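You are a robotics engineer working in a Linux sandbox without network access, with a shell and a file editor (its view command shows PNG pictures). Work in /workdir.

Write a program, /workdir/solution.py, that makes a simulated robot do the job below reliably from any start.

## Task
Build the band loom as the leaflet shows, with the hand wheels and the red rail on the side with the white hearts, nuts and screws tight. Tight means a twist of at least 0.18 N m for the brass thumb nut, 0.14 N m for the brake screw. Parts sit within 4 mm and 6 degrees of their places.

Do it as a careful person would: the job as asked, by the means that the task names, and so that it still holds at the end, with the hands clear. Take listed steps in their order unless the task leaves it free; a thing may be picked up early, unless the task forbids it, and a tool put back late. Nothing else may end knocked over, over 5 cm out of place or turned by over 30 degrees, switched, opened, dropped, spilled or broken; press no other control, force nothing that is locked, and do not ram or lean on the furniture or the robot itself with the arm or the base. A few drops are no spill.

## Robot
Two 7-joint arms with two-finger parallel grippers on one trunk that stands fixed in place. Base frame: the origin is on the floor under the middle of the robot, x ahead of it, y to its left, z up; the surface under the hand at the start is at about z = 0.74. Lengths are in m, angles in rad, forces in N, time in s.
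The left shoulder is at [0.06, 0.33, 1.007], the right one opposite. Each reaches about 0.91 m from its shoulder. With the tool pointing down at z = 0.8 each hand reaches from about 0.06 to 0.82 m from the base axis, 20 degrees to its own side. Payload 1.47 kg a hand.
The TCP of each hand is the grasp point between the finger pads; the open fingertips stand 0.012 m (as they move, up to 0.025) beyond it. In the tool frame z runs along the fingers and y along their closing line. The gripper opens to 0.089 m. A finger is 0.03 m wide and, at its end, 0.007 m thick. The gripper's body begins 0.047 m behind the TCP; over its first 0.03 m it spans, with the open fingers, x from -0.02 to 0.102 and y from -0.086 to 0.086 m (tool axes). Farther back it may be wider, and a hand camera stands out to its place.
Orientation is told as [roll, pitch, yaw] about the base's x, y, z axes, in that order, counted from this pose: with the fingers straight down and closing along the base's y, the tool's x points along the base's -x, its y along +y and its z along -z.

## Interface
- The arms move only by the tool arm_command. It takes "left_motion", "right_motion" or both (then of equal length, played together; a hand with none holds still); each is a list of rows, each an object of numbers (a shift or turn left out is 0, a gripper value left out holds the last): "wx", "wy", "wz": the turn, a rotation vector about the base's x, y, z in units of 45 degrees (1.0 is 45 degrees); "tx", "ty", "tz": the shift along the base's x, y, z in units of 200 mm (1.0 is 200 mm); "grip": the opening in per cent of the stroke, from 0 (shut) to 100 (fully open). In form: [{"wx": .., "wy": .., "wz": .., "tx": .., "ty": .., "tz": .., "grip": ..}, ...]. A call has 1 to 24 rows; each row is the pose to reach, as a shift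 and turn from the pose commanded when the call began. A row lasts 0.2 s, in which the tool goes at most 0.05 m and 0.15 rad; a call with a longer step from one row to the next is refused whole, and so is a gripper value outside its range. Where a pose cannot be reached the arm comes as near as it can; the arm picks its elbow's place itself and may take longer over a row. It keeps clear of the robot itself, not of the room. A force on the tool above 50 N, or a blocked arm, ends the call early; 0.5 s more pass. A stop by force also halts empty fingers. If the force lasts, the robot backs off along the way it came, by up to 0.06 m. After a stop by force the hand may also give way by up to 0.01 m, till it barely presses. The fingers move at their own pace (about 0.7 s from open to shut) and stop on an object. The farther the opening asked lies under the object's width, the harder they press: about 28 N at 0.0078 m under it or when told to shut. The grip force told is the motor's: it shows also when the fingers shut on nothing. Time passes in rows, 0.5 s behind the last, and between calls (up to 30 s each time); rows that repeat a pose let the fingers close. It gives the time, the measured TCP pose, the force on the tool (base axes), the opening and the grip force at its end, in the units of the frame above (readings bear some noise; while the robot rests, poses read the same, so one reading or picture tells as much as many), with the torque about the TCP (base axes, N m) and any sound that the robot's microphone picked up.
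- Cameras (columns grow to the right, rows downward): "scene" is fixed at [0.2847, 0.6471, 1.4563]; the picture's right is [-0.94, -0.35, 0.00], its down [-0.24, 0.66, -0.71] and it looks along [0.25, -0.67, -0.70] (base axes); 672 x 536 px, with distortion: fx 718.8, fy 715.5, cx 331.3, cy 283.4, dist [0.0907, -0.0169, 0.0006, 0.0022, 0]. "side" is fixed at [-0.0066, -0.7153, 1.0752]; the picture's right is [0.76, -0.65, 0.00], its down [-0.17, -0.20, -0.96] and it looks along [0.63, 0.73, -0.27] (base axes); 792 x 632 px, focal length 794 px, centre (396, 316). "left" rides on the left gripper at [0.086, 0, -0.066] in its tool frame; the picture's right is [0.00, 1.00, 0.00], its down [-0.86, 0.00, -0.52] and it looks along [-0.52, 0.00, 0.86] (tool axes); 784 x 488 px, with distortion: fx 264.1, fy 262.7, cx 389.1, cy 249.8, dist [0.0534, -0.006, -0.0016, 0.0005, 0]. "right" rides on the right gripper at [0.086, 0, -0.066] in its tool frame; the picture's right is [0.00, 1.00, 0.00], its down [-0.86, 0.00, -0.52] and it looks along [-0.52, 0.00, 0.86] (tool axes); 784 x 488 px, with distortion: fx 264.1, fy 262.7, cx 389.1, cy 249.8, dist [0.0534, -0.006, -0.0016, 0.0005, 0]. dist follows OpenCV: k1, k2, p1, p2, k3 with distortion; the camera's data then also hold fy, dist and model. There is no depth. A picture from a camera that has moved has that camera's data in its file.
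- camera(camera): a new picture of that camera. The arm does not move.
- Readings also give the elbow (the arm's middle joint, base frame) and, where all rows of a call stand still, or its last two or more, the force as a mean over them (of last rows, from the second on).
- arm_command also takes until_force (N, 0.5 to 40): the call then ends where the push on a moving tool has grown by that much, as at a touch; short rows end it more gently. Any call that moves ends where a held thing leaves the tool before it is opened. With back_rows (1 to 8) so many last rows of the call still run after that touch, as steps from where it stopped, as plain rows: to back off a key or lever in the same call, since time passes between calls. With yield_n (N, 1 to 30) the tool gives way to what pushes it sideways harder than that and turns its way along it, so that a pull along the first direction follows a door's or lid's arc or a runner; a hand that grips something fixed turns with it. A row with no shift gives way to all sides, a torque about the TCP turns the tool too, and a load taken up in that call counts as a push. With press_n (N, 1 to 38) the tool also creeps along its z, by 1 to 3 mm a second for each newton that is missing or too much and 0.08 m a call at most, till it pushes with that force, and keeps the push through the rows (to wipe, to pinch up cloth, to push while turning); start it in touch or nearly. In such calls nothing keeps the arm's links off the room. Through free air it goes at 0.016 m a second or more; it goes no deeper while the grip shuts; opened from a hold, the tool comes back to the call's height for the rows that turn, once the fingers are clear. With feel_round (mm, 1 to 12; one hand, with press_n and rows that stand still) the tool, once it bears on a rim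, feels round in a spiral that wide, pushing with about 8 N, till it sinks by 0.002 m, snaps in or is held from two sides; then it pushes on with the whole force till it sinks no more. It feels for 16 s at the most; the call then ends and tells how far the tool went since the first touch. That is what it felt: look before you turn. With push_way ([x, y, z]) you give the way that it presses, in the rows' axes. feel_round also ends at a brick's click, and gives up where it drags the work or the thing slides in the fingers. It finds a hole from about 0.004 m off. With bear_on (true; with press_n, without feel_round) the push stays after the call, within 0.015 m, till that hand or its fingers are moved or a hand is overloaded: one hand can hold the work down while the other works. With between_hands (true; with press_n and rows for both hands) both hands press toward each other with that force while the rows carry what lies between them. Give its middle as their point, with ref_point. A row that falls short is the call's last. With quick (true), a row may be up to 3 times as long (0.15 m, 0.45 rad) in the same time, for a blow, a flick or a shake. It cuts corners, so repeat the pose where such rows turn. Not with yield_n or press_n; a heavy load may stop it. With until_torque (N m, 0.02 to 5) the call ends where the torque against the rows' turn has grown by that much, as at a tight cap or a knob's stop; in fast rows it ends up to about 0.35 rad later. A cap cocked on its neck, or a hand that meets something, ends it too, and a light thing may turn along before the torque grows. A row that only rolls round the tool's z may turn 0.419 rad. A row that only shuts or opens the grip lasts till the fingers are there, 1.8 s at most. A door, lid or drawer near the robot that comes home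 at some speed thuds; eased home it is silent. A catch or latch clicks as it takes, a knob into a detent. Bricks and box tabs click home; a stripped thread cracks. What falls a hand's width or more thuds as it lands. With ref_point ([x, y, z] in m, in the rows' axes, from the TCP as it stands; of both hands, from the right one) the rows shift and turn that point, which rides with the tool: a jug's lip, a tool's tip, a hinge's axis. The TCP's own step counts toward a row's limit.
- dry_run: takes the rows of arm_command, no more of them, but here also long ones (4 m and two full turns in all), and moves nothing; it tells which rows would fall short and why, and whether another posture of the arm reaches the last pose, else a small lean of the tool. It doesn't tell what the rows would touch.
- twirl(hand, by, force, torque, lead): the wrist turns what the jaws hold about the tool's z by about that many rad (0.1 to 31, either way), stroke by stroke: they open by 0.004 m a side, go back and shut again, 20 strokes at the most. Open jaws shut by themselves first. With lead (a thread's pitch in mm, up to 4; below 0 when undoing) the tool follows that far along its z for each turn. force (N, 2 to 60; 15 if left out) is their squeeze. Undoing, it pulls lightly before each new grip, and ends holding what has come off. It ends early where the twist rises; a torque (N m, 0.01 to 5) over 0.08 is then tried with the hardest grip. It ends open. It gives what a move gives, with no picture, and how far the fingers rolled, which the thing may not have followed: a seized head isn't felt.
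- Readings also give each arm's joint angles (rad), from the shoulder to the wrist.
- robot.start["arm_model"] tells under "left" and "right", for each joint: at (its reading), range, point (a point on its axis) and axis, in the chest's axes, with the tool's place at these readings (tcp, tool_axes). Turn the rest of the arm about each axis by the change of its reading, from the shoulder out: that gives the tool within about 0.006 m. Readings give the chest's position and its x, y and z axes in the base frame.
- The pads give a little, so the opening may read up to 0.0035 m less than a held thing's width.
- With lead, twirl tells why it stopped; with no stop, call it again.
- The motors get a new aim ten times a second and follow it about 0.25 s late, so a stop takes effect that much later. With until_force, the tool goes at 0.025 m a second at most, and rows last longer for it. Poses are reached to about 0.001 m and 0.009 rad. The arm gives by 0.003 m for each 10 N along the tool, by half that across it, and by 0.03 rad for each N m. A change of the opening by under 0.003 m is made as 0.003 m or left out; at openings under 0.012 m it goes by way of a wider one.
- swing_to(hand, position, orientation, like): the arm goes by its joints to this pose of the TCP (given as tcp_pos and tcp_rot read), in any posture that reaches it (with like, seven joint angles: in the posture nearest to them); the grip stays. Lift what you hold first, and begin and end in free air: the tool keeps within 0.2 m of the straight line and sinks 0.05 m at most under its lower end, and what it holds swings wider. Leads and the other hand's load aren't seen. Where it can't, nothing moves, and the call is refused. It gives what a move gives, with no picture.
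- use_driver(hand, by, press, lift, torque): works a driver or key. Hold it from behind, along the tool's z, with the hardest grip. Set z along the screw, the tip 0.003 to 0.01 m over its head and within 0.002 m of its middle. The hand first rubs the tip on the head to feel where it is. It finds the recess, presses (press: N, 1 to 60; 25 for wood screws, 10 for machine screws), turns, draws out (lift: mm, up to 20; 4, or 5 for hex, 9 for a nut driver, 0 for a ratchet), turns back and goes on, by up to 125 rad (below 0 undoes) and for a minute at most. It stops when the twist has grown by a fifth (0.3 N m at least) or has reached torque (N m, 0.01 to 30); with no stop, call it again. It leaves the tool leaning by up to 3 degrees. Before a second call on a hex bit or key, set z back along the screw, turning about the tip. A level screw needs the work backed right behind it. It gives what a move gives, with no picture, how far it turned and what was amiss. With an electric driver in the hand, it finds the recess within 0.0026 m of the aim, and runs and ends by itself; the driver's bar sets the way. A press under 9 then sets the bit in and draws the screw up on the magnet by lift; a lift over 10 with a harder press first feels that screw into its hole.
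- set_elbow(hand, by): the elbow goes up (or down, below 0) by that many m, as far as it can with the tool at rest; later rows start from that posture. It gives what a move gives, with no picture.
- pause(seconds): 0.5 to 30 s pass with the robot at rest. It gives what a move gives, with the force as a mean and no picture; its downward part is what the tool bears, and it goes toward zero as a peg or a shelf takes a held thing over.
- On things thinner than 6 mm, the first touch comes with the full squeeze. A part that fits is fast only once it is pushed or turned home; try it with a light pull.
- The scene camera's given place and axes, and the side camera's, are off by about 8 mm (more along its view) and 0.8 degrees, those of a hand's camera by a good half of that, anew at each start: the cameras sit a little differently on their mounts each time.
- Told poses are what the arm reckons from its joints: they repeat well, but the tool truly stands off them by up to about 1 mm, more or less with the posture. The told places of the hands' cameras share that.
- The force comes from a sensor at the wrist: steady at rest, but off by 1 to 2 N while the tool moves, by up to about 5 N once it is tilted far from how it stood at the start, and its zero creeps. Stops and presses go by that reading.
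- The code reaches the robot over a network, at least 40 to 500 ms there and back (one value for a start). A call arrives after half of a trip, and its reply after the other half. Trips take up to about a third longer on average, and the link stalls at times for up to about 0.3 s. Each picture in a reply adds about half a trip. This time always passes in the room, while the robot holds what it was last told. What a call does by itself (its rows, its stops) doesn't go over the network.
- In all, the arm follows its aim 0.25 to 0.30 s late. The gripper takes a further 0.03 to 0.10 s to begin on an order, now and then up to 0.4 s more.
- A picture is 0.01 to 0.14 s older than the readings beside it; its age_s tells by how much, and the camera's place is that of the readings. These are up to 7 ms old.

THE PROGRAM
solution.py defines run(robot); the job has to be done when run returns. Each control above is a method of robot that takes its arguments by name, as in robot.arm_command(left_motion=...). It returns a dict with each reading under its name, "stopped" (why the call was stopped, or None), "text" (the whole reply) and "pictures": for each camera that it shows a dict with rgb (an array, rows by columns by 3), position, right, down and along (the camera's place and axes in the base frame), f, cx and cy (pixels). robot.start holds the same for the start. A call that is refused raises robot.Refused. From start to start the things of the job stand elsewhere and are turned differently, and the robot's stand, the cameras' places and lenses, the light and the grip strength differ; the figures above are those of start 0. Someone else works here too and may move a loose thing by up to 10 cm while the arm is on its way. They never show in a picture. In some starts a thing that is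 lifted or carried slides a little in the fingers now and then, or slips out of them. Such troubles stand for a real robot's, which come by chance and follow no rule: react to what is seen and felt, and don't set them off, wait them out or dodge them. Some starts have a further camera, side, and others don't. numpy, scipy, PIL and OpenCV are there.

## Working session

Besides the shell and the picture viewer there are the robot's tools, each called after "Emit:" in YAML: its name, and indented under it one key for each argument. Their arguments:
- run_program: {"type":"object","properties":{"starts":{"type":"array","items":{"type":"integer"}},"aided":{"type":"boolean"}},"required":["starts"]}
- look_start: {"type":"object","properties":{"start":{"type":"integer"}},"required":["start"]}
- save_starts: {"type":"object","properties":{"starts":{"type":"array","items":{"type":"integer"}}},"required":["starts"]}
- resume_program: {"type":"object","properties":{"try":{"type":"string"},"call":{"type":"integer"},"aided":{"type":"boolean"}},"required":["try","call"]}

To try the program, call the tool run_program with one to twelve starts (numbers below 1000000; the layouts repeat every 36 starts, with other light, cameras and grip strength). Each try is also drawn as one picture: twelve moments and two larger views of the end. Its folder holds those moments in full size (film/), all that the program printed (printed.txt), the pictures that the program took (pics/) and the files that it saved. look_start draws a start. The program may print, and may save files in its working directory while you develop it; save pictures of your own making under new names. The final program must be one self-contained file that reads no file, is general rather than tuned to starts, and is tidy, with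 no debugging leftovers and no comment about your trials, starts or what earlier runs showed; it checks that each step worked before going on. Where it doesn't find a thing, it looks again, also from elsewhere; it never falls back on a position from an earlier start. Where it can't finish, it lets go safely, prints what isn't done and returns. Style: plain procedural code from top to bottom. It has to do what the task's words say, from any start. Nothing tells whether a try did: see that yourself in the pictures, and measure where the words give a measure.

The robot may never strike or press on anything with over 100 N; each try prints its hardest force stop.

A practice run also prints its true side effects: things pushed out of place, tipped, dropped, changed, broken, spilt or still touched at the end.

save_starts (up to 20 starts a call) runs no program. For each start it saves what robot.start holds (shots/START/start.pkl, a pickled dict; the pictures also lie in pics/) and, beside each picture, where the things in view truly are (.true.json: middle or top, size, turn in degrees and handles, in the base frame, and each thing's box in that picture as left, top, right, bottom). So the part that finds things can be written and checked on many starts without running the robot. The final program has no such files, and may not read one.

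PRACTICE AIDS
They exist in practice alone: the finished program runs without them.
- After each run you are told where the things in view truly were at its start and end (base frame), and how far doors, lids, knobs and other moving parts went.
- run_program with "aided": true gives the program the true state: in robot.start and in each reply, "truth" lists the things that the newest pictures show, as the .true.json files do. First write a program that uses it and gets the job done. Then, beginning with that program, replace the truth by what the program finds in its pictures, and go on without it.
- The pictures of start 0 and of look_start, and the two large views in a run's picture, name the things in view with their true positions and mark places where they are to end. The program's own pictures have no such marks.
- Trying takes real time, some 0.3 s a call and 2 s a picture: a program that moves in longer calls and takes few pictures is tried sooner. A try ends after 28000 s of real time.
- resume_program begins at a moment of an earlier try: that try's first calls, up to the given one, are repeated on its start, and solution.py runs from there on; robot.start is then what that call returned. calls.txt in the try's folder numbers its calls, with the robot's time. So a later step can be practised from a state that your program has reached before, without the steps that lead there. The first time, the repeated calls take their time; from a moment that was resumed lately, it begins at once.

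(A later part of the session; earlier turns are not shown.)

Emit:
run_program:
  starts: [2045,2046,2048,2049,2050,2051,3001,3008,3015,3022,3029]

```text
start 2045: the program ran to its end; ended at 1691 s after 487 calls; force stops 0; side effects: none; picture: runs/031_start2045/film.png
truly, at the start (base frame, m): notched post middle [0.711, 0.206, 0.782], turned -111.0 degrees; notched post middle [0.518, 0.362, 0.782], turned -109.0 degrees; notched post middle [0.692, 0.142, 0.782], turned -112.0 degrees; notched post middle [0.653, 0.307, 0.782], turned 22.0 degrees; grooved post middle [0.591, 0.244, 0.782], turned 137.0 degrees; wooden washer middle [0.396, 0.173, 0.752], turned -101.0 degrees; grooved post middle [0.765, 0.268, 0.758], turned -81.0 degrees; wooden washer middle [0.618, 0.376, 0.752], turned -24.0 degrees; warp beam middle [0.562, -0.245, 0.77], turned -90.0 degrees; cloth beam middle [0.562, -0.315, 0.77], turned -90.0 degrees; brake rail middle [0.415, -0.02, 0.757], turned -90.0 degrees; plain rail middle [0.692, -0.02, 0.757], turned -90.0 degrees; rigid heddle middle [0.61, -0.405, 0.796], turned -90.0 degrees; brass thumb nut middle [0.533, 0.189, 0.755], turned -4.0 degrees; brass thumb nut middle [0.411, 0.371, 0.755], turned 54.0 degrees; brake screw middle [0.518, -0.432, 0.761], turned 174.0 degrees
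truly, at the end (base frame, m): notched post middle [0.625, -0.13, 0.79], turned -90.0 degrees; notched post middle [0.627, 0.09, 0.79], turned -90.0 degrees; notched post middle [0.49, -0.129, 0.79], turned -90.0 degrees; notched post middle [0.491, 0.091, 0.79], turned 90.0 degrees; grooved post middle [0.617, -0.02, 0.79], turned -91.0 degrees; wooden washer middle [0.49, -0.02, 0.84], turned -177.0 degrees; grooved post middle [0.499, -0.019, 0.79], turned 90.0 degrees; wooden washer middle [0.626, -0.021, 0.84], turned -115.0 degrees; warp beam middle [0.551, 0.09, 0.81], turned -90.0 degrees; cloth beam middle [0.55, -0.13, 0.81], turned -90.0 degrees; brake rail middle [0.49, -0.019, 0.827], turned -90.0 degrees; plain rail middle [0.626, -0.02, 0.827], turned -91.0 degrees; rigid heddle middle [0.558, -0.02, 0.817], turned -90.0 degrees; brass thumb nut middle [0.49, -0.019, 0.851], turned -32.0 degrees; brass thumb nut middle [0.626, -0.02, 0.851], turned 12.0 degrees; brake screw middle [0.489, -0.129, 0.832], turned -78.0 degrees
Trying again: the washer does not show where it was
Trying again: the grooved post does not show where it was
The loom is built.

start 2046: the program ran to its end; ended at 1716 s after 536 calls; force stops 0; side effects: none; picture: runs/031_start2046/film.png
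truly, at the start (base frame, m): notched post middle [0.656, 0.403, 0.749], turned -79.0 degrees; notched post middle [0.42, 0.43, 0.782], turned -100.0 degrees; notched post middle [0.592, 0.125, 0.782], turned -57.0 degrees; notched post middle [0.686, 0.312, 0.749], turned -76.0 degrees; grooved post middle [0.498, 0.431, 0.782], turned 144.0 degrees; wooden washer middle [0.455, 0.274, 0.752], turned 96.0 degrees; grooved post middle [0.608, 0.21, 0.782], turned 57.0 degrees; wooden washer middle [0.41, 0.37, 0.752], turned -90.0 degrees; warp beam middle [0.462, -0.145, 0.77], turned -90.0 degrees; cloth beam middle [0.462, -0.215, 0.77], turned -90.0 degrees; brake rail middle [0.315, 0.08, 0.757], turned -90.0 degrees; plain rail middle [0.62, -0.126, 0.754], turned -84.0 degrees; rigid heddle middle [0.51, -0.305, 0.796], turned -90.0 degrees; brass thumb nut middle [0.357, 0.433, 0.755], turned 53.0 degrees; brass thumb nut middle [0.261, 0.251, 0.755], turned 121.0 degrees; brake screw middle [0.346, -0.214, 0.761], turned 62.0 degrees
truly, at the end (base frame, m): notched post middle [0.528, 0.19, 0.79], turned -91.0 degrees; notched post middle [0.527, -0.03, 0.79], turned -90.0 degrees; notched post middle [0.391, -0.029, 0.79], turned -90.0 degrees; notched post middle [0.392, 0.191, 0.79], turned 90.0 degrees; grooved post middle [0.518, 0.08, 0.79], turned -90.0 degrees; wooden washer middle [0.391, 0.08, 0.84], turned -69.0 degrees; grooved post middle [0.401, 0.081, 0.79], turned 89.0 degrees; wooden washer middle [0.528, 0.08, 0.84], turned -180.0 degrees; warp beam middle [0.453, 0.191, 0.81], turned -91.0 degrees; cloth beam middle [0.451, -0.029, 0.81], turned -90.0 degrees; brake rail middle [0.392, 0.082, 0.827], turned -90.0 degrees; plain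 rail middle [0.527, 0.08, 0.827], turned -91.0 degrees; rigid heddle middle [0.46, 0.08, 0.817], turned -90.0 degrees; brass thumb nut middle [0.528, 0.08, 0.851], turned -6.0 degrees; brass thumb nut middle [0.392, 0.081, 0.851], turned 140.0 degrees; brake screw middle [0.393, 0.192, 0.832], turned 101.0 degrees
Trying again: the screw does not show where it was
The loom is built.

start 2048: the program ran to its end; ended at 1752 s after 508 calls; force stops 0; side effects: none; picture: runs/031_start2048/film.png
truly, at the start (base frame, m): notched post middle [0.841, 0.427, 0.774], turned 77.0 degrees; notched post middle [0.523, 0.367, 0.782], turned 9.0 degrees; notched post middle [0.582, 0.259, 0.782], turned 5.0 degrees; notched post middle [0.769, 0.117, 0.749], turned 77.0 degrees; grooved post middle [0.607, 0.422, 0.782], turned 66.0 degrees; wooden washer middle [0.468, 0.419, 0.752], turned 60.0 degrees; grooved post middle [0.762, 0.288, 0.774], turned 166.0 degrees; wooden washer middle [0.629, 0.327, 0.752], turned 64.0 degrees; warp beam middle [0.562, -0.195, 0.77], turned -90.0 degrees; cloth beam middle [0.562, -0.265, 0.77], turned -90.0 degrees; brake rail middle [0.415, 0.03, 0.757], turned -90.0 degrees; plain rail middle [0.692, 0.03, 0.757], turned -90.0 degrees; rigid heddle middle [0.61, -0.355, 0.796], turned -90.0 degrees; brass thumb nut middle [0.404, 0.3, 0.755], turned -5.0 degrees; brass thumb nut middle [0.47, 0.324, 0.755], turned -81.0 degrees; brake screw middle [0.689, -0.357, 0.761], turned 57.0 degrees
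truly, at the end (base frame, m): notched post middle [0.627, 0.141, 0.79], turned -90.0 degrees; notched post middle [0.491, -0.079, 0.79], turned -90.0 degrees; notched post middle [0.627, -0.079, 0.79], turned 90.0 degrees; notched post middle [0.491, 0.141, 0.79], turned 90.0 degrees; grooved post middle [0.618, 0.031, 0.79], turned -90.0 degrees; wooden washer middle [0.491, 0.03, 0.84], turned -47.0 degrees; grooved post middle [0.5, 0.03, 0.79], turned 90.0 degrees; wooden washer middle [0.626, 0.03, 0.84], turned -25.0 degrees; warp beam middle [0.55, 0.141, 0.81], turned -90.0 degrees; cloth beam middle [0.552, -0.079, 0.81], turned -90.0 degrees; brake rail middle [0.492, 0.031, 0.827], turned -90.0 degrees; plain rail middle [0.628, 0.03, 0.827], turned -90.0 degrees; rigid heddle middle [0.559, 0.031, 0.817], turned -90.0 degrees; brass thumb nut middle [0.491, 0.031, 0.851], turned -47.0 degrees; brass thumb nut middle [0.627, 0.031, 0.851], turned -123.0 degrees; brake screw middle [0.492, 0.141, 0.832], turned 118.0 degrees
Trying again: the screw needs a second look
Trying again: the screw needs a second look
The loom is built.

start 2049: the program ran to its end; ended at 1847 s after 537 calls; force stops 0; side effects: none; picture: runs/031_start2049/film.png
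truly, at the start (base frame, m): notched post middle [0.581, 0.248, 0.782], turned 166.0 degrees; notched post middle [0.583, 0.3, 0.782], turned 88.0 degrees; notched post middle [0.708, 0.148, 0.774], turned -76.0 degrees; notched post middle [0.658, 0.265, 0.782], turned 29.0 degrees; grooved post middle [0.494, 0.407, 0.782], turned 53.0 degrees; wooden washer middle [0.306, 0.138, 0.75], turned 89.0 degrees; grooved post middle [0.712, 0.352, 0.758], turned -86.0 degrees; wooden washer middle [0.509, 0.304, 0.752], turned 138.0 degrees; warp beam middle [0.512, -0.195, 0.77], turned -90.0 degrees; cloth beam middle [0.512, -0.265, 0.77], turned -90.0 degrees; brake rail middle [0.385, 0.088, 0.757], turned 87.0 degrees; plain rail middle [0.642, 0.03, 0.757], turned -90.0 degrees; rigid heddle middle [0.56, -0.355, 0.796], turned -90.0 degrees; brass thumb nut middle [0.351, 0.272, 0.755], turned 65.0 degrees; brass thumb nut middle [0.357, 0.387, 0.755], turned -23.0 degrees; brake screw middle [0.577, -0.319, 0.761], turned 27.0 degrees
truly, at the end (base frame, m): notched post middle [0.577, 0.144, 0.79], turned 90.0 degrees; notched post middle [0.441, 0.144, 0.79], turned 90.0 degrees; notched post middle [0.44, -0.076, 0.79], turned -90.0 degrees; notched post middle [0.576, -0.076, 0.79], turned -90.0 degrees; grooved post middle [0.568, 0.033, 0.79], turned -90.0 degrees; wooden washer middle [0.441, 0.034, 0.84], turned 0.0 degrees; grooved post middle [0.449, 0.034, 0.79], turned 90.0 degrees; wooden washer middle [0.576, 0.033, 0.84], turned 55.0 degrees; warp beam middle [0.501, 0.143, 0.81], turned -90.0 degrees; cloth beam middle [0.5, -0.076, 0.81], turned -90.0 degrees; brake rail middle [0.441, 0.034, 0.827], turned 90.0 degrees; plain rail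 middle [0.576, 0.033, 0.827], turned -90.0 degrees; rigid heddle middle [0.509, 0.033, 0.817], turned -90.0 degrees; brass thumb nut middle [0.44, 0.034, 0.851], turned 33.0 degrees; brass thumb nut middle [0.576, 0.034, 0.851], turned -80.0 degrees; brake screw middle [0.441, -0.076, 0.832], turned -104.0 degrees
Trying again: the grooved post does not show where it was
Trying again: the screw needs a second look
The loom is built.

start 2050: the program ran to its end; ended at 1603 s after 470 calls; force stops 0; side effects: none; picture: runs/031_start2050/film.png
truly, at the start (base frame, m): notched post middle [0.664, 0.271, 0.782], turned 15.0 degrees; notched post middle [0.605, 0.322, 0.782], turned -130.0 degrees; notched post middle [0.766, 0.264, 0.774], turned 76.0 degrees; notched post middle [0.778, 0.187, 0.774], turned 115.0 degrees; grooved post middle [0.512, 0.318, 0.782], turned 39.0 degrees; wooden washer middle [0.389, 0.222, 0.752], turned 120.0 degrees; grooved post middle [0.71, 0.326, 0.782], turned -140.0 degrees; wooden washer middle [0.578, 0.195, 0.752], turned 21.0 degrees; warp beam middle [0.562, -0.295, 0.77], turned -90.0 degrees; cloth beam middle [0.562, -0.365, 0.77], turned -90.0 degrees; brake rail middle [0.415, -0.07, 0.757], turned -90.0 degrees; plain rail middle [0.692, -0.07, 0.757], turned -90.0 degrees; rigid heddle middle [0.61, -0.455, 0.796], turned -90.0 degrees; brass thumb nut middle [0.388, 0.11, 0.755], turned -64.0 degrees; brass thumb nut middle [0.45, 0.273, 0.755], turned 23.0 degrees; brake screw middle [0.471, -0.487, 0.761], turned 19.0 degrees
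truly, at the end (base frame, m): notched post middle [0.492, -0.181, 0.79], turned -90.0 degrees; notched post middle [0.628, 0.039, 0.79], turned -90.0 degrees; notched post middle [0.628, -0.181, 0.79], turned 90.0 degrees; notched post middle [0.493, 0.039, 0.79], turned 90.0 degrees; grooved post middle [0.501, -0.071, 0.79], turned 90.0 degrees; wooden washer middle [0.628, -0.071, 0.84], turned 151.0 degrees; grooved post middle [0.619, -0.071, 0.79], turned -90.0 degrees; wooden washer middle [0.492, -0.071, 0.84], turned -55.0 degrees; warp beam middle [0.552, 0.039, 0.81], turned -90.0 degrees; cloth beam middle [0.552, -0.181, 0.81], turned -90.0 degrees; brake rail middle [0.492, -0.071, 0.827], turned -90.0 degrees; plain rail middle [0.628, -0.071, 0.827], turned -91.0 degrees; rigid heddle middle [0.561, -0.071, 0.817], turned -90.0 degrees; brass thumb nut middle [0.628, -0.071, 0.851], turned -107.0 degrees; brass thumb nut middle [0.492, -0.071, 0.851], turned -20.0 degrees; brake screw middle [0.492, -0.181, 0.832], turned -58.0 degrees
Trying again: the nut does not show where it was
Trying again: the screw needs a second look
The loom is built.

start 2051: the program ran to its end; ended at 4581 s after 1817 calls; force stops 0; side effects: loom nut1 on the floor; picture: runs/031_start2051/film.png
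truly, at the start (base frame, m): notched post middle [0.767, 0.285, 0.774], turned 135.0 degrees; notched post middle [0.564, 0.287, 0.782], turned 176.0 degrees; notched post middle [0.649, 0.13, 0.782], turned 39.0 degrees; notched post middle [0.721, 0.234, 0.774], turned -140.0 degrees; grooved post middle [0.482, 0.321, 0.782], turned 29.0 degrees; wooden washer middle [0.326, 0.057, 0.752], turned -143.0 degrees; grooved post middle [0.713, 0.305, 0.774], turned 97.0 degrees; wooden washer middle [0.524, 0.246, 0.752], turned 46.0 degrees; warp beam middle [0.512, -0.245, 0.77], turned -90.0 degrees; cloth beam middle [0.512, -0.315, 0.77], turned -90.0 degrees; brake rail middle [0.365, -0.02, 0.757], turned -90.0 degrees; plain rail middle [0.644, -0.073, 0.757], turned 99.0 degrees; rigid heddle middle [0.56, -0.405, 0.796], turned -90.0 degrees; brass thumb nut middle [0.538, 0.403, 0.755], turned 56.0 degrees; brass thumb nut middle [0.443, 0.389, 0.755], turned 87.0 degrees; brake screw middle [0.448, -0.445, 0.761], turned -137.0 degrees
truly, at the end (base frame, m): notched post middle [0.443, 0.09, 0.79], turned 90.0 degrees; notched post middle [0.579, -0.131, 0.79], turned 90.0 degrees; notched post middle [0.443, -0.13, 0.79], turned 90.0 degrees; notched post middle [0.58, 0.089, 0.79], turned -90.0 degrees; grooved post middle [0.57, -0.021, 0.79], turned -90.0 degrees; wooden washer middle [0.579, -0.022, 0.84], turned 170.0 degrees; grooved post middle [0.452, -0.02, 0.79], turned 90.0 degrees; wooden washer middle [0.443, -0.021, 0.84], turned -29.0 degrees; warp beam middle [0.503, 0.09, 0.81], turned -90.0 degrees; cloth beam middle [0.503, -0.13, 0.81], turned -90.0 degrees; brake rail middle [0.444, -0.02, 0.827], turned -90.0 degrees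; plain rail middle [0.579, -0.02, 0.827], turned 90.0 degrees; rigid heddle middle [0.56, -0.405, 0.796], turned -90.0 degrees; brass thumb nut middle [0.579, -0.021, 0.851], turned -8.0 degrees; brass thumb nut middle [-0.03, 0.369, 0.013], turned -157.0 degrees; brake screw middle [0.45, -0.447, 0.761], turned -48.0 degrees
Trying again: the cloth beam slipped out of the fingers
Trying again: the nut slipped out of the fingers
Trying again: the nut does not show where it was
Trying again: the nut does not show where it was
Trying again: the nut was not found
Trying again: the nut was not found
Trying again: no way to grip the nut was found
Trying again: the nut was not found
Trying again: no way to grip the nut was found
Trying again: the nut does not show where it was
Trying again: the nut was not found
Trying again: the nut was not found
Trying again: the nut was not found
Trying again: no way to grip the nut was found
Trying again: the nut does not show where it was
Trying again: no way to grip the nut was found
Trying again: there is no room to grip the nut or to push it
Giving up (Blocked): there is no room to grip the nut or to push it
Not done: nut, screw, screw, heddle

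start 3001: the program ran to its end; ended at 1648 s after 465 calls; force stops 0; side effects: none; picture: runs/031_start3001/film.png
truly, at the start (base frame, m): notched post middle [0.56, 0.262, 0.782], turned -169.0 degrees; notched post middle [0.362, 0.466, 0.782], turned 71.0 degrees; notched post middle [0.671, 0.437, 0.774], turned 49.0 degrees; notched post middle [0.613, 0.316, 0.774], turned -142.0 degrees; grooved post middle [0.441, 0.346, 0.782], turned 120.0 degrees; wooden washer middle [0.235, 0.132, 0.752], turned 176.0 degrees; grooved post middle [0.545, 0.307, 0.782], turned 4.0 degrees; wooden washer middle [0.36, 0.348, 0.752], turned -120.0 degrees; warp beam middle [0.412, -0.145, 0.77], turned -90.0 degrees; cloth beam middle [0.412, -0.215, 0.77], turned -90.0 degrees; brake rail middle [0.286, 0.085, 0.757], turned 93.0 degrees; plain rail middle [0.586, 0.057, 0.749], turned -90.0 degrees; rigid heddle middle [0.46, -0.305, 0.796], turned -90.0 degrees; brass thumb nut middle [0.319, 0.467, 0.755], turned -105.0 degrees; brass thumb nut middle [0.251, 0.463, 0.755], turned -148.0 degrees; brake screw middle [0.384, -0.271, 0.761], turned -164.0 degrees
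truly, at the end (base frame, m): notched post middle [0.343, 0.191, 0.79], turned -90.0 degrees; notched post middle [0.479, -0.029, 0.79], turned 90.0 degrees; notched post middle [0.479, 0.191, 0.79], turned 90.0 degrees; notched post middle [0.343, -0.029, 0.79], turned 90.0 degrees; grooved post middle [0.352, 0.081, 0.79], turned 90.0 degrees; wooden washer middle [0.479, 0.082, 0.84], turned -165.0 degrees; grooved post middle [0.47, 0.081, 0.79], turned -90.0 degrees; wooden washer middle [0.343, 0.08, 0.84], turned 150.0 degrees; warp beam middle [0.403, 0.191, 0.81], turned -90.0 degrees; cloth beam middle [0.403, -0.028, 0.81], turned -90.0 degrees; brake rail middle [0.343, 0.081, 0.827], turned 90.0 degrees; plain rail middle [0.479, 0.081, 0.827], turned -90.0 degrees; rigid heddle middle [0.411, 0.081, 0.817], turned -90.0 degrees; brass thumb nut middle [0.479, 0.081, 0.851], turned -178.0 degrees; brass thumb nut middle [0.343, 0.081, 0.851], turned 123.0 degrees; brake screw middle [0.343, 0.191, 0.832], turned 50.0 degrees
Trying again: the screw does not show where it was
The loom is built.

start 3008: the program ran to its end; ended at 1948 s after 618 calls; force stops 0; side effects: none; picture: runs/031_start3008/film.png
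truly, at the start (base frame, m): notched post middle [0.758, 0.415, 0.749], turned 94.0 degrees; notched post middle [0.59, 0.42, 0.782], turned -97.0 degrees; notched post middle [0.634, 0.38, 0.782], turned 109.0 degrees; notched post middle [0.651, 0.444, 0.782], turned -34.0 degrees; grooved post middle [0.547, 0.484, 0.782], turned 25.0 degrees; wooden washer middle [0.367, 0.147, 0.752], turned -16.0 degrees; grooved post middle [0.783, 0.507, 0.774], turned -167.0 degrees; wooden washer middle [0.611, 0.516, 0.752], turned -77.0 degrees; warp beam middle [0.562, -0.095, 0.77], turned -90.0 degrees; cloth beam middle [0.562, -0.165, 0.77], turned -90.0 degrees; brake rail middle [0.415, 0.13, 0.757], turned -90.0 degrees; plain rail middle [0.707, 0.101, 0.757], turned -92.0 degrees; rigid heddle middle [0.61, -0.255, 0.796], turned -90.0 degrees; brass thumb nut middle [0.475, 0.495, 0.755], turned -92.0 degrees; brass thumb nut middle [0.401, 0.394, 0.755], turned 129.0 degrees; brake screw middle [0.414, -0.149, 0.761], turned 96.0 degrees
truly, at the end (base frame, m): notched post middle [0.49, 0.24, 0.79], turned 90.0 degrees; notched post middle [0.627, 0.24, 0.79], turned -90.0 degrees; notched post middle [0.628, 0.021, 0.79], turned 90.0 degrees; notched post middle [0.492, 0.02, 0.79], turned -90.0 degrees; grooved post middle [0.618, 0.13, 0.79], turned -90.0 degrees; wooden washer middle [0.491, 0.129, 0.84], turned 18.0 degrees; grooved post middle [0.5, 0.129, 0.79], turned 90.0 degrees; wooden washer middle [0.627, 0.13, 0.84], turned 178.0 degrees; warp beam middle [0.551, 0.24, 0.81], turned -90.0 degrees; cloth beam middle [0.552, 0.021, 0.81], turned -90.0 degrees; brake rail middle [0.49, 0.129, 0.827], turned -90.0 degrees; plain rail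 middle [0.627, 0.131, 0.827], turned 90.0 degrees; rigid heddle middle [0.558, 0.129, 0.817], turned -89.0 degrees; brass thumb nut middle [0.491, 0.13, 0.851], turned -150.0 degrees; brass thumb nut middle [0.627, 0.13, 0.851], turned 83.0 degrees; brake screw middle [0.49, 0.239, 0.832], turned 79.0 degrees
Trying again: the notched post slipped out of the fingers
Trying again: the notched post does not show where it was
Trying again: the notched post slipped out of the fingers
Trying again: the blue rail slipped out of the fingers
Trying again: the screw does not show where it was
Trying again: the heddle needs a second look
The loom is built.

start 3015: the program ran to its end; ended at 1701 s after 477 calls; force stops 0; side effects: none; picture: runs/031_start3015/film.png
truly, at the start (base frame, m): notched post middle [0.726, 0.404, 0.774], turned -10.0 degrees; notched post middle [0.49, 0.37, 0.782], turned -97.0 degrees; notched post middle [0.663, 0.298, 0.774], turned 148.0 degrees; notched post middle [0.513, 0.323, 0.782], turned -98.0 degrees; grooved post middle [0.481, 0.454, 0.782], turned -82.0 degrees; wooden washer middle [0.274, 0.21, 0.752], turned -85.0 degrees; grooved post middle [0.56, 0.461, 0.782], turned 62.0 degrees; wooden washer middle [0.42, 0.464, 0.752], turned 66.0 degrees; warp beam middle [0.462, -0.145, 0.77], turned -90.0 degrees; cloth beam middle [0.462, -0.215, 0.77], turned -90.0 degrees; brake rail middle [0.331, 0.061, 0.757], turned -87.0 degrees; plain rail middle [0.592, 0.08, 0.757], turned -90.0 degrees; rigid heddle middle [0.51, -0.305, 0.796], turned -90.0 degrees; brass thumb nut middle [0.266, 0.415, 0.755], turned 78.0 degrees; brass thumb nut middle [0.278, 0.321, 0.755], turned -167.0 degrees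; brake screw middle [0.333, -0.262, 0.761], turned 156.0 degrees
truly, at the end (base frame, m): notched post middle [0.527, -0.03, 0.79], turned -90.0 degrees; notched post middle [0.528, 0.19, 0.79], turned -91.0 degrees; notched post middle [0.391, -0.029, 0.79], turned 90.0 degrees; notched post middle [0.392, 0.191, 0.79], turned -90.0 degrees; grooved post middle [0.518, 0.08, 0.79], turned -90.0 degrees; wooden washer middle [0.527, 0.08, 0.84], turned -71.0 degrees; grooved post middle [0.401, 0.081, 0.79], turned 90.0 degrees; wooden washer middle [0.392, 0.081, 0.84], turned -8.0 degrees; warp beam middle [0.452, 0.19, 0.81], turned -90.0 degrees; cloth beam middle [0.45, -0.03, 0.81], turned -90.0 degrees; brake rail middle [0.391, 0.081, 0.827], turned -91.0 degrees; plain rail middle [0.528, 0.08, 0.827], turned -90.0 degrees; rigid heddle middle [0.46, 0.081, 0.817], turned -90.0 degrees; brass thumb nut middle [0.391, 0.081, 0.851], turned 29.0 degrees; brass thumb nut middle [0.527, 0.08, 0.851], turned 129.0 degrees; brake screw middle [0.393, 0.191, 0.832], turned -111.0 degrees
Trying again: the washer slipped out of the fingers
Trying again: the screw was not gripped as planned
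Trying again: the screw needs a second look
The loom is built.

start 3022: the program ran to its end; ended at 2002 s after 684 calls; force stops 0; side effects: none; picture: runs/031_start3022/film.png
truly, at the start (base frame, m): notched post middle [0.664, 0.271, 0.782], turned 15.0 degrees; notched post middle [0.605, 0.322, 0.782], turned -130.0 degrees; notched post middle [0.766, 0.264, 0.774], turned 76.0 degrees; notched post middle [0.778, 0.187, 0.774], turned 115.0 degrees; grooved post middle [0.512, 0.318, 0.782], turned 39.0 degrees; wooden washer middle [0.389, 0.222, 0.752], turned 120.0 degrees; grooved post middle [0.71, 0.326, 0.782], turned -140.0 degrees; wooden washer middle [0.578, 0.195, 0.752], turned 21.0 degrees; warp beam middle [0.562, -0.295, 0.77], turned -90.0 degrees; cloth beam middle [0.562, -0.365, 0.77], turned -90.0 degrees; brake rail middle [0.415, -0.07, 0.757], turned -90.0 degrees; plain rail middle [0.692, -0.07, 0.757], turned -90.0 degrees; rigid heddle middle [0.61, -0.455, 0.796], turned -90.0 degrees; brass thumb nut middle [0.388, 0.11, 0.755], turned -64.0 degrees; brass thumb nut middle [0.45, 0.273, 0.755], turned 23.0 degrees; brake screw middle [0.471, -0.487, 0.761], turned 19.0 degrees
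truly, at the end (base frame, m): notched post middle [0.491, -0.181, 0.79], turned -90.0 degrees; notched post middle [0.627, 0.039, 0.79], turned -90.0 degrees; notched post middle [0.628, -0.181, 0.79], turned 90.0 degrees; notched post middle [0.491, 0.039, 0.79], turned 90.0 degrees; grooved post middle [0.501, -0.071, 0.79], turned 90.0 degrees; wooden washer middle [0.627, -0.07, 0.84], turned 162.0 degrees; grooved post middle [0.618, -0.071, 0.79], turned -90.0 degrees; wooden washer middle [0.491, -0.07, 0.84], turned -54.0 degrees; warp beam middle [0.552, 0.039, 0.81], turned -90.0 degrees; cloth beam middle [0.552, -0.181, 0.81], turned -90.0 degrees; brake rail middle [0.491, -0.071, 0.827], turned -90.0 degrees; plain rail middle [0.627, -0.071, 0.827], turned -90.0 degrees; rigid heddle middle [0.653, -0.2, 0.795], turned -9.0 degrees; brass thumb nut middle [0.627, -0.071, 0.851], turned -104.0 degrees; brass thumb nut middle [0.491, -0.071, 0.851], turned 15.0 degrees; brake screw middle [0.492, -0.181, 0.832], turned -56.0 degrees
Trying again: the screw does not show where it was
Trying again: the nut does not show where it was
Trying again: the screw needs a second look
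Trying again: the heddle slipped out of the fingers
Trying again: no way to grip the heddle was found
Trying again: there is no room to grip the heddle or to push it
Trying again: there is no room to grip the heddle or to push it
Trying again: there is no room to grip the heddle or to push it
Trying again: there is no room to grip the heddle or to push it
Trying again: there is no room to grip the heddle or to push it
Trying again: there is no room to grip the heddle or to push it
Trying again: there is no room to grip the heddle or to push it
Trying again: there is no room to grip the heddle or to push it
Trying again: there is no room to grip the heddle or to push it
Trying again: there is no room to grip the heddle or to push it
Trying again: there is no room to grip the heddle or to push it
Trying again: there is no room to grip the heddle or to push it
Trying again: there is no room to grip the heddle or to push it
Giving up (Blocked): there is no room to grip the heddle or to push it
Not done: heddle

start 3029: the program ran to its end; ended at 1605 s after 448 calls; force stops 0; side effects: none; picture: runs/031_start3029/film.png
truly, at the start (base frame, m): notched post middle [0.857, 0.454, 0.774], turned -164.0 degrees; notched post middle [0.72, 0.444, 0.782], turned 81.0 degrees; notched post middle [0.802, 0.331, 0.782], turned 39.0 degrees; notched post middle [0.776, 0.377, 0.782], turned -147.0 degrees; grooved post middle [0.709, 0.526, 0.782], turned -2.0 degrees; wooden washer middle [0.529, 0.392, 0.752], turned 151.0 degrees; grooved post middle [0.703, 0.382, 0.782], turned 127.0 degrees; wooden washer middle [0.631, 0.47, 0.752], turned -40.0 degrees; warp beam middle [0.663, -0.095, 0.77], turned -90.0 degrees; cloth beam middle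 [0.662, -0.165, 0.77], turned -90.0 degrees; brake rail middle [0.515, 0.185, 0.757], turned 85.0 degrees; plain rail middle [0.809, -0.148, 0.757], turned -81.0 degrees; rigid heddle middle [0.71, -0.255, 0.796], turned -90.0 degrees; brass thumb nut middle [0.452, 0.181, 0.75], turned -21.0 degrees; brass thumb nut middle [0.517, 0.494, 0.755], turned 29.0 degrees; brake screw middle [0.565, -0.223, 0.761], turned -176.0 degrees
truly, at the end (base frame, m): notched post middle [0.59, 0.241, 0.79], turned 90.0 degrees; notched post middle [0.591, 0.021, 0.79], turned -90.0 degrees; notched post middle [0.727, 0.021, 0.79], turned 90.0 degrees; notched post middle [0.726, 0.241, 0.79], turned 91.0 degrees; grooved post middle [0.717, 0.131, 0.79], turned -90.0 degrees; wooden washer middle [0.59, 0.131, 0.84], turned 47.0 degrees; grooved post middle [0.599, 0.131, 0.79], turned 90.0 degrees; wooden washer middle [0.726, 0.131, 0.84], turned -145.0 degrees; warp beam middle [0.65, 0.24, 0.81], turned -90.0 degrees; cloth beam middle [0.651, 0.021, 0.81], turned -90.0 degrees; brake rail middle [0.59, 0.13, 0.827], turned 90.0 degrees; plain rail middle [0.727, 0.131, 0.827], turned 90.0 degrees; rigid heddle middle [0.658, 0.131, 0.817], turned 90.0 degrees; brass thumb nut middle [0.59, 0.131, 0.851], turned -164.0 degrees; brass thumb nut middle [0.726, 0.131, 0.851], turned -43.0 degrees; brake screw middle [0.589, 0.02, 0.832], turned -25.0 degrees
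Trying again: the screw was not gripped as planned
Trying again: the heddle needs a second look
The loom is built.
```

```bash
cd /workdir; ls runs/031_start2051/pics | wc -l; ls runs/031_start3022/pics | tail -12; cat dev/pv.py; cat dev/jv.py; cat dev/ends.py
```

```text
1470
730_right.json
730_right.png
732_right.json
732_right.png
734_right.json
734_right.png
736_right.json
736_right.png
738_right.json
738_right.png
740_right.json
740_right.png
"""pv.py RUN x y z from to [n]: crops of the program's own pictures round a point"""
import sys,glob,json,cv2,numpy as np
d='/workdir/runs/'+sys.argv[1]; p=np.array(sys.argv[2:5],float); a,b=map(int,sys.argv[5:7]); n=int(sys.argv[7]) if len(sys.argv)>7 else 20
tiles=[]
for j in sorted(glob.glob(d+'/pics/*.json'),key=lambda f:int(f.split('/')[-1].split('_')[0])):
    k=int(j.split('/')[-1].split('_')[0])
    if not a<=k<=b: continue
    c=json.load(open(j)); R=np.array([c['right'],c['down'],c['along']]); l=R@(p-c['position'])
    if l[2]<0.03 or l[2]>0.32: continue
    u,v=l[:2]/l[2]*c['f']+[c['cx'],c['cy']]
    im=cv2.imread(j[:-5]+'.png')
    if not(30<u<im.shape[1]-30 and 30<v<im.shape[0]-30): continue
    r=int(0.065/l[2]*c['f']); t=cv2.resize(cv2.getRectSubPix(im,(2*r,2*r),(u,v)),(260,260),interpolation=cv2.INTER_CUBIC)
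    cv2.putText(t,j.split('/')[-1][:-5],(4,14),0,0.5,(0,255,255),1); tiles.append(t)
tiles=tiles[:n]; tiles+=[np.zeros_like(tiles[0])]*(-len(tiles)%5)
cv2.imwrite('/workdir/pics/a.png',np.vstack([np.hstack(tiles[i:i+5]) for i in range(0,len(tiles),5)]))
"""views out of a try's own pictures (final build), calibrated on the base"""
import sys,json; sys.path.insert(0,'/workdir/dev')
from lib import *
import lib
lib.log=lambda *a:None
def jviews(run,a,b):
    out=[]
    for j in sorted(glob.glob(f'/workdir/runs/{run}/pics/*.json'),key=lambda f:int(f.split('/')[-1].split('_')[0])):
        k,h=j.split('/')[-1][:-5].split('_'); k=int(k)
        if not a<=k<=b or h not in HANDS or k==0: continue
        c=json.load(open(j)); c['rgb']=cv2.imread(j[:-5]+'.png')[:,:,::-1].copy()
        cam=pose(c['position'],Rotation.from_matrix(np.array([c['right'],c['down'],c['along']]).T).as_matrix())
        tool=cam@inverse(pose(CAMERA_AT,Rotation.from_matrix(CAMERA_AXES).as_matrix()))
        v=make_view(c,h,tool,np.zeros((6,7)),FULL_GAP); v['k']=k; out.append(v)
    return out
def jsetup(run,last=60):
    offline(); views=jviews(run,1,last); base,leaflet=add('base','leaflet')
    find([base],views[:3][::-1],(0.55,0),(0.35,0.4),0.15); find([leaflet],views[:3],(0.8,0),0.3,0.15)
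    base['pose']=levelled(base['pose'],BASE_Z)
    if base['pose'][0,0]<0: base['pose']=base['pose']@pose(R=turn(Z,180))
    calibrate(views,np.geomspace(20,1.5,40)); find_mat(views)
    return views
"""ends.py RUNPREFIX -> pics/ends.png: two of the last close pictures of every try"""
import sys,glob,cv2,numpy as np
tiles=[]
for d in sorted(glob.glob('/workdir/runs/%s*'%sys.argv[1])):
    js=sorted(glob.glob(d+'/pics/*t.png'),key=lambda f:int(f.split('/')[-1].split('_')[0]))[-3:-1]
    for j in js:
        im=cv2.resize(cv2.imread(j)[30:370,150:630],(360,255),interpolation=cv2.INTER_AREA)
        cv2.putText(im,d.split('/')[-1][4:],(4,16),0,0.55,(0,255,255),2); tiles.append(im)
tiles+=[np.zeros_like(tiles[0])]*(-len(tiles)%4)
cv2.imwrite('/workdir/pics/ends.png',np.vstack([np.hstack(tiles[i:i+4]) for i in range(0,len(tiles),4)]))
```

View /workdir/runs/031_start3022/film.png

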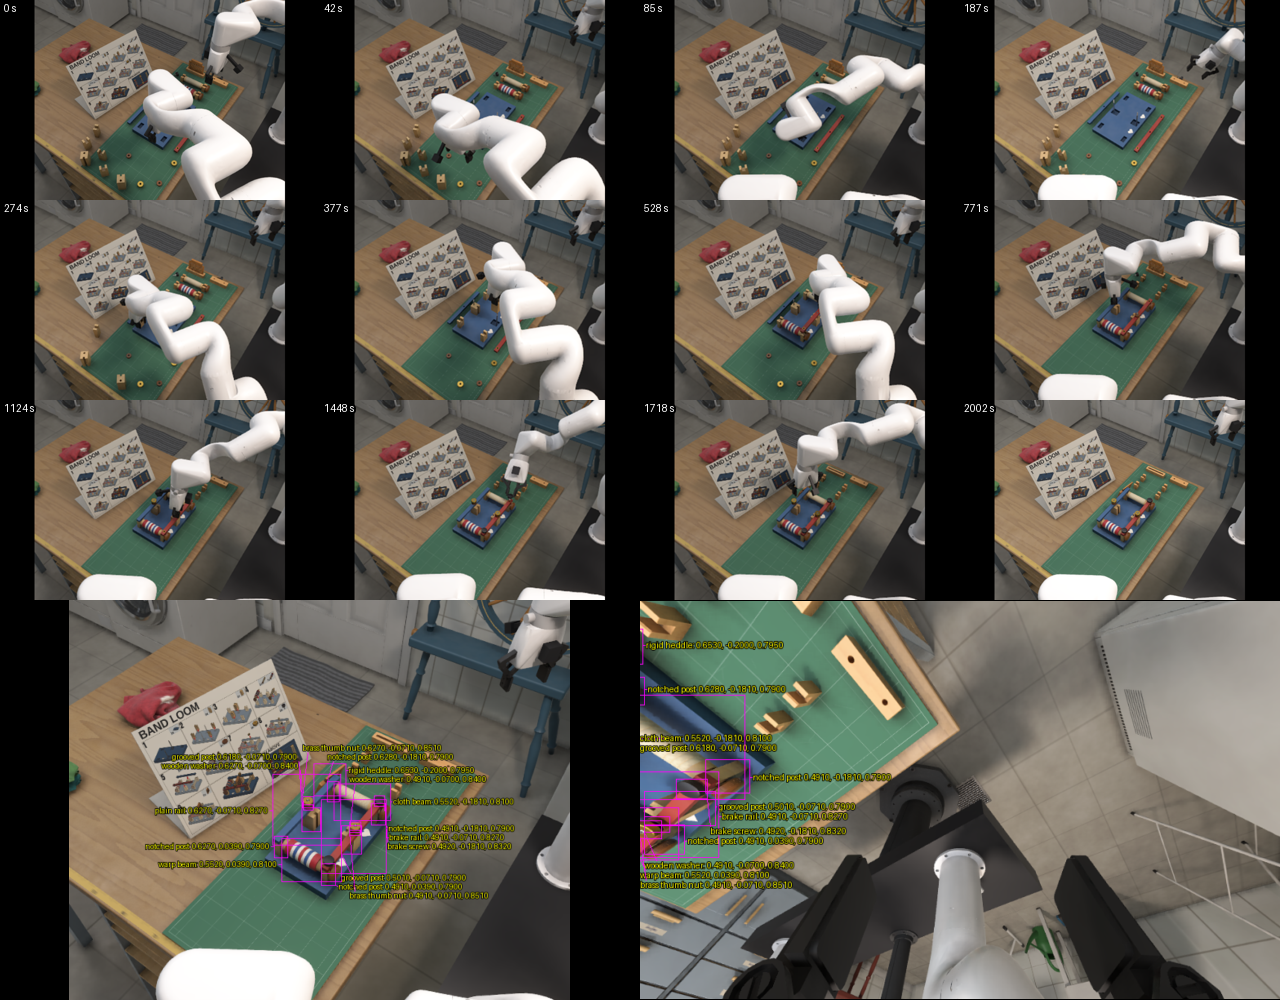

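View /workdir/runs/031_start2051/film.png

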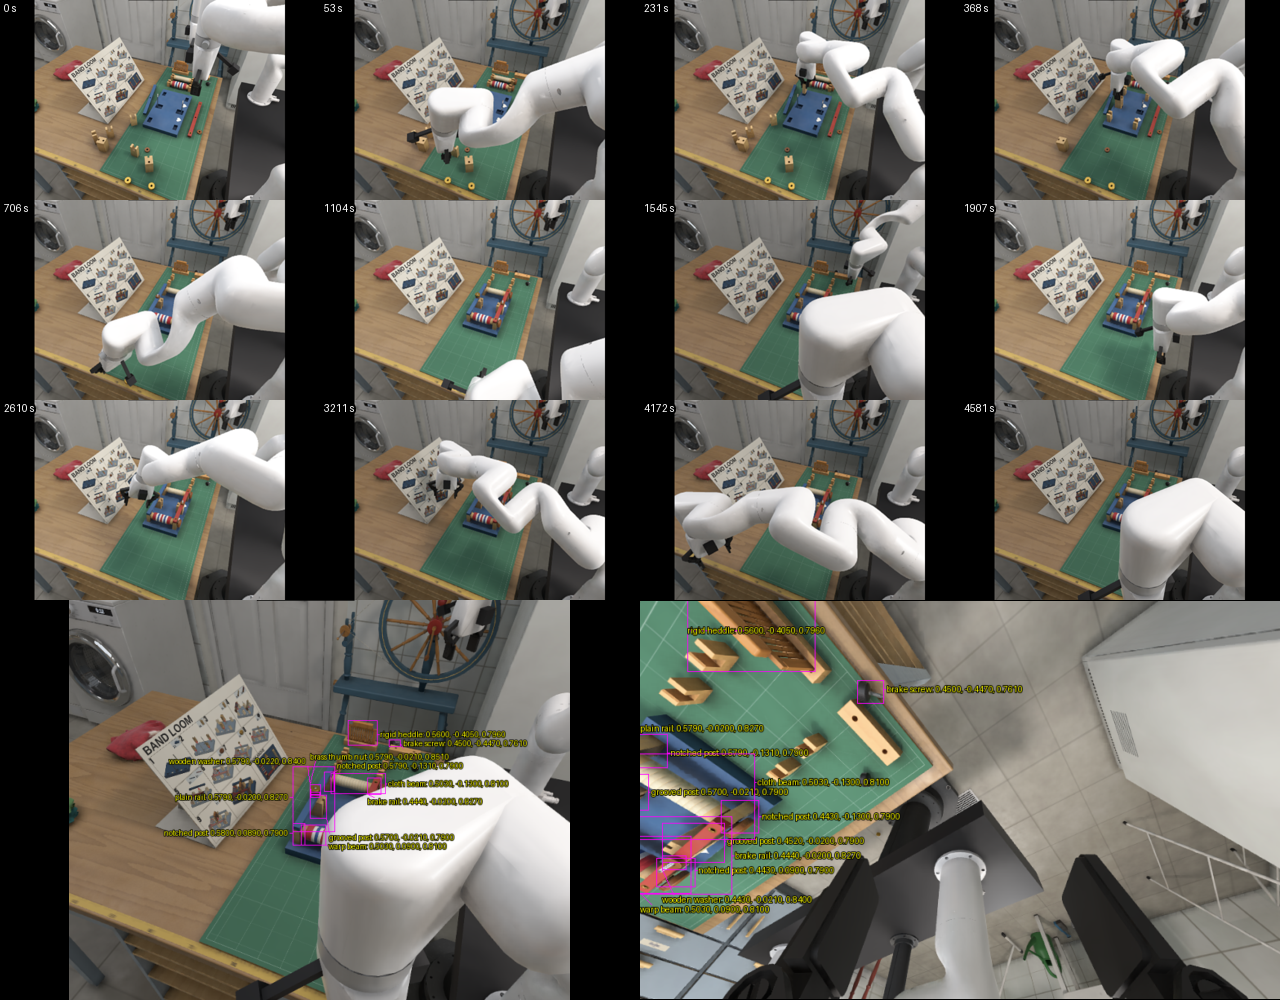

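```bash
cd /workdir; tail -230 runs/031_start3022/calls.txt | head -60 | tr '\n' ';'; echo; python3 dev/pv.py 031_start3022 0.653 -0.2 0.795 490 620 10; cp pics/a.png pics/h3022.png; awk '$2>700 && $2<1010' runs/031_start2051/calls.txt | tr '\n' ';'
```

```text
455 1421.7 s arm_command;456 1422.0 s camera;457 1433.7 s arm_command;458 1434.9 s arm_command;459 1435.1 s camera;460 1436.3 s arm_command;461 1439.0 s arm_command;462 1440.2 s arm_command;463 1442.1 s arm_command;464 1446.9 s arm_command;465 1448.1 s arm_command;466 1448.3 s camera;467 1450.5 s arm_command;468 1455.1 s arm_command;469 1456.5 s arm_command;470 1457.9 s arm_command;471 1459.0 s arm_command;472 1460.5 s arm_command;473 1460.6 s camera;474 1464.0 s arm_command;475 1469.5 s arm_command;476 1471.6 s arm_command;477 1471.7 s camera;478 1473.1 s arm_command;479 1475.8 s arm_command;480 1534.9 s twirl;481 1586.1 s twirl;482 1586.9 s arm_command;483 1631.1 s twirl;484 1632.0 s arm_command;485 1633.4 s arm_command;486 1633.6 s camera;487 1639.5 s arm_command;488 1641.6 s arm_command;489 1644.4 s arm_command;490 1644.6 s camera;491 1645.8 s arm_command;492 1648.5 s arm_command;493 1649.8 s arm_command;494 1651.7 s arm_command;495 1654.5 s arm_command;496 1656.2 s arm_command;497 1656.4 s camera;498 1660.0 s arm_command;499 1660.2 s camera;500 1665.0 s arm_command;501 1667.9 s arm_command;502 1668.0 s camera;503 1672.3 s arm_command;504 1675.6 s arm_command;505 1675.7 s camera;506 1678.4 s arm_command;507 1678.5 s camera;508 1682.2 s arm_command;509 1682.3 s camera;510 1685.0 s arm_command;511 1685.1 s camera;512 1689.8 s arm_command;513 1692.9 s arm_command;514 1693.0 s camera;
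306 704.0 s arm_command;307 706.2 s arm_command;308 706.3 s camera;309 710.1 s arm_command;310 710.2 s camera;311 713.8 s arm_command;312 713.8 s camera;313 717.4 s arm_command;314 717.5 s camera;315 726.5 s arm_command;316 726.5 s camera;317 730.5 s arm_command;318 730.6 s camera;319 735.3 s arm_command;320 737.8 s arm_command;321 737.8 s camera;322 741.3 s arm_command;323 741.4 s camera;324 745.6 s arm_command;325 745.7 s camera;326 749.2 s arm_command;327 749.3 s camera;328 753.1 s arm_command;329 753.2 s camera;330 757.2 s arm_command;331 757.3 s camera;332 762.0 s arm_command;333 765.0 s arm_command;334 765.1 s camera;335 768.6 s arm_command;336 768.6 s camera;337 771.2 s arm_command;338 771.3 s camera;339 774.9 s arm_command;340 775.0 s camera;341 777.4 s arm_command;342 777.5 s camera;343 782.0 s arm_command;344 785.1 s arm_command;345 785.2 s camera;346 787.8 s arm_command;347 787.9 s camera;348 790.1 s arm_command;349 790.2 s camera;350 806.7 s arm_command;351 809.8 s arm_command;352 809.8 s camera;353 813.6 s arm_command;354 813.7 s camera;355 817.4 s arm_command;356 817.5 s camera;357 825.9 s arm_command;358 827.0 s arm_command;359 827.0 s camera;360 828.2 s arm_command;361 830.8 s arm_command;362 832.1 s arm_command;363 833.9 s arm_command;364 838.0 s arm_command;365 838.1 s camera;366 840.0 s arm_command;367 843.5 s arm_command;368 845.0 s arm_command;369 846.2 s arm_command;370 847.8 s arm_command;371 849.0 s arm_command;372 850.7 s arm_command;373 851.9 s arm_command;374 853.5 s arm_command;375 854.8 s arm_command;376 856.5 s arm_command;377 857.7 s arm_command;378 860.5 s arm_command;379 862.0 s arm_command;380 863.0 s arm_command;381 864.4 s arm_command;382 864.5 s camera;383 869.4 s arm_command;384 873.9 s arm_command;385 874.0 s camera;386 875.2 s arm_command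;387 877.9 s arm_command;388 938.1 s twirl;389 989.2 s twirl;
```

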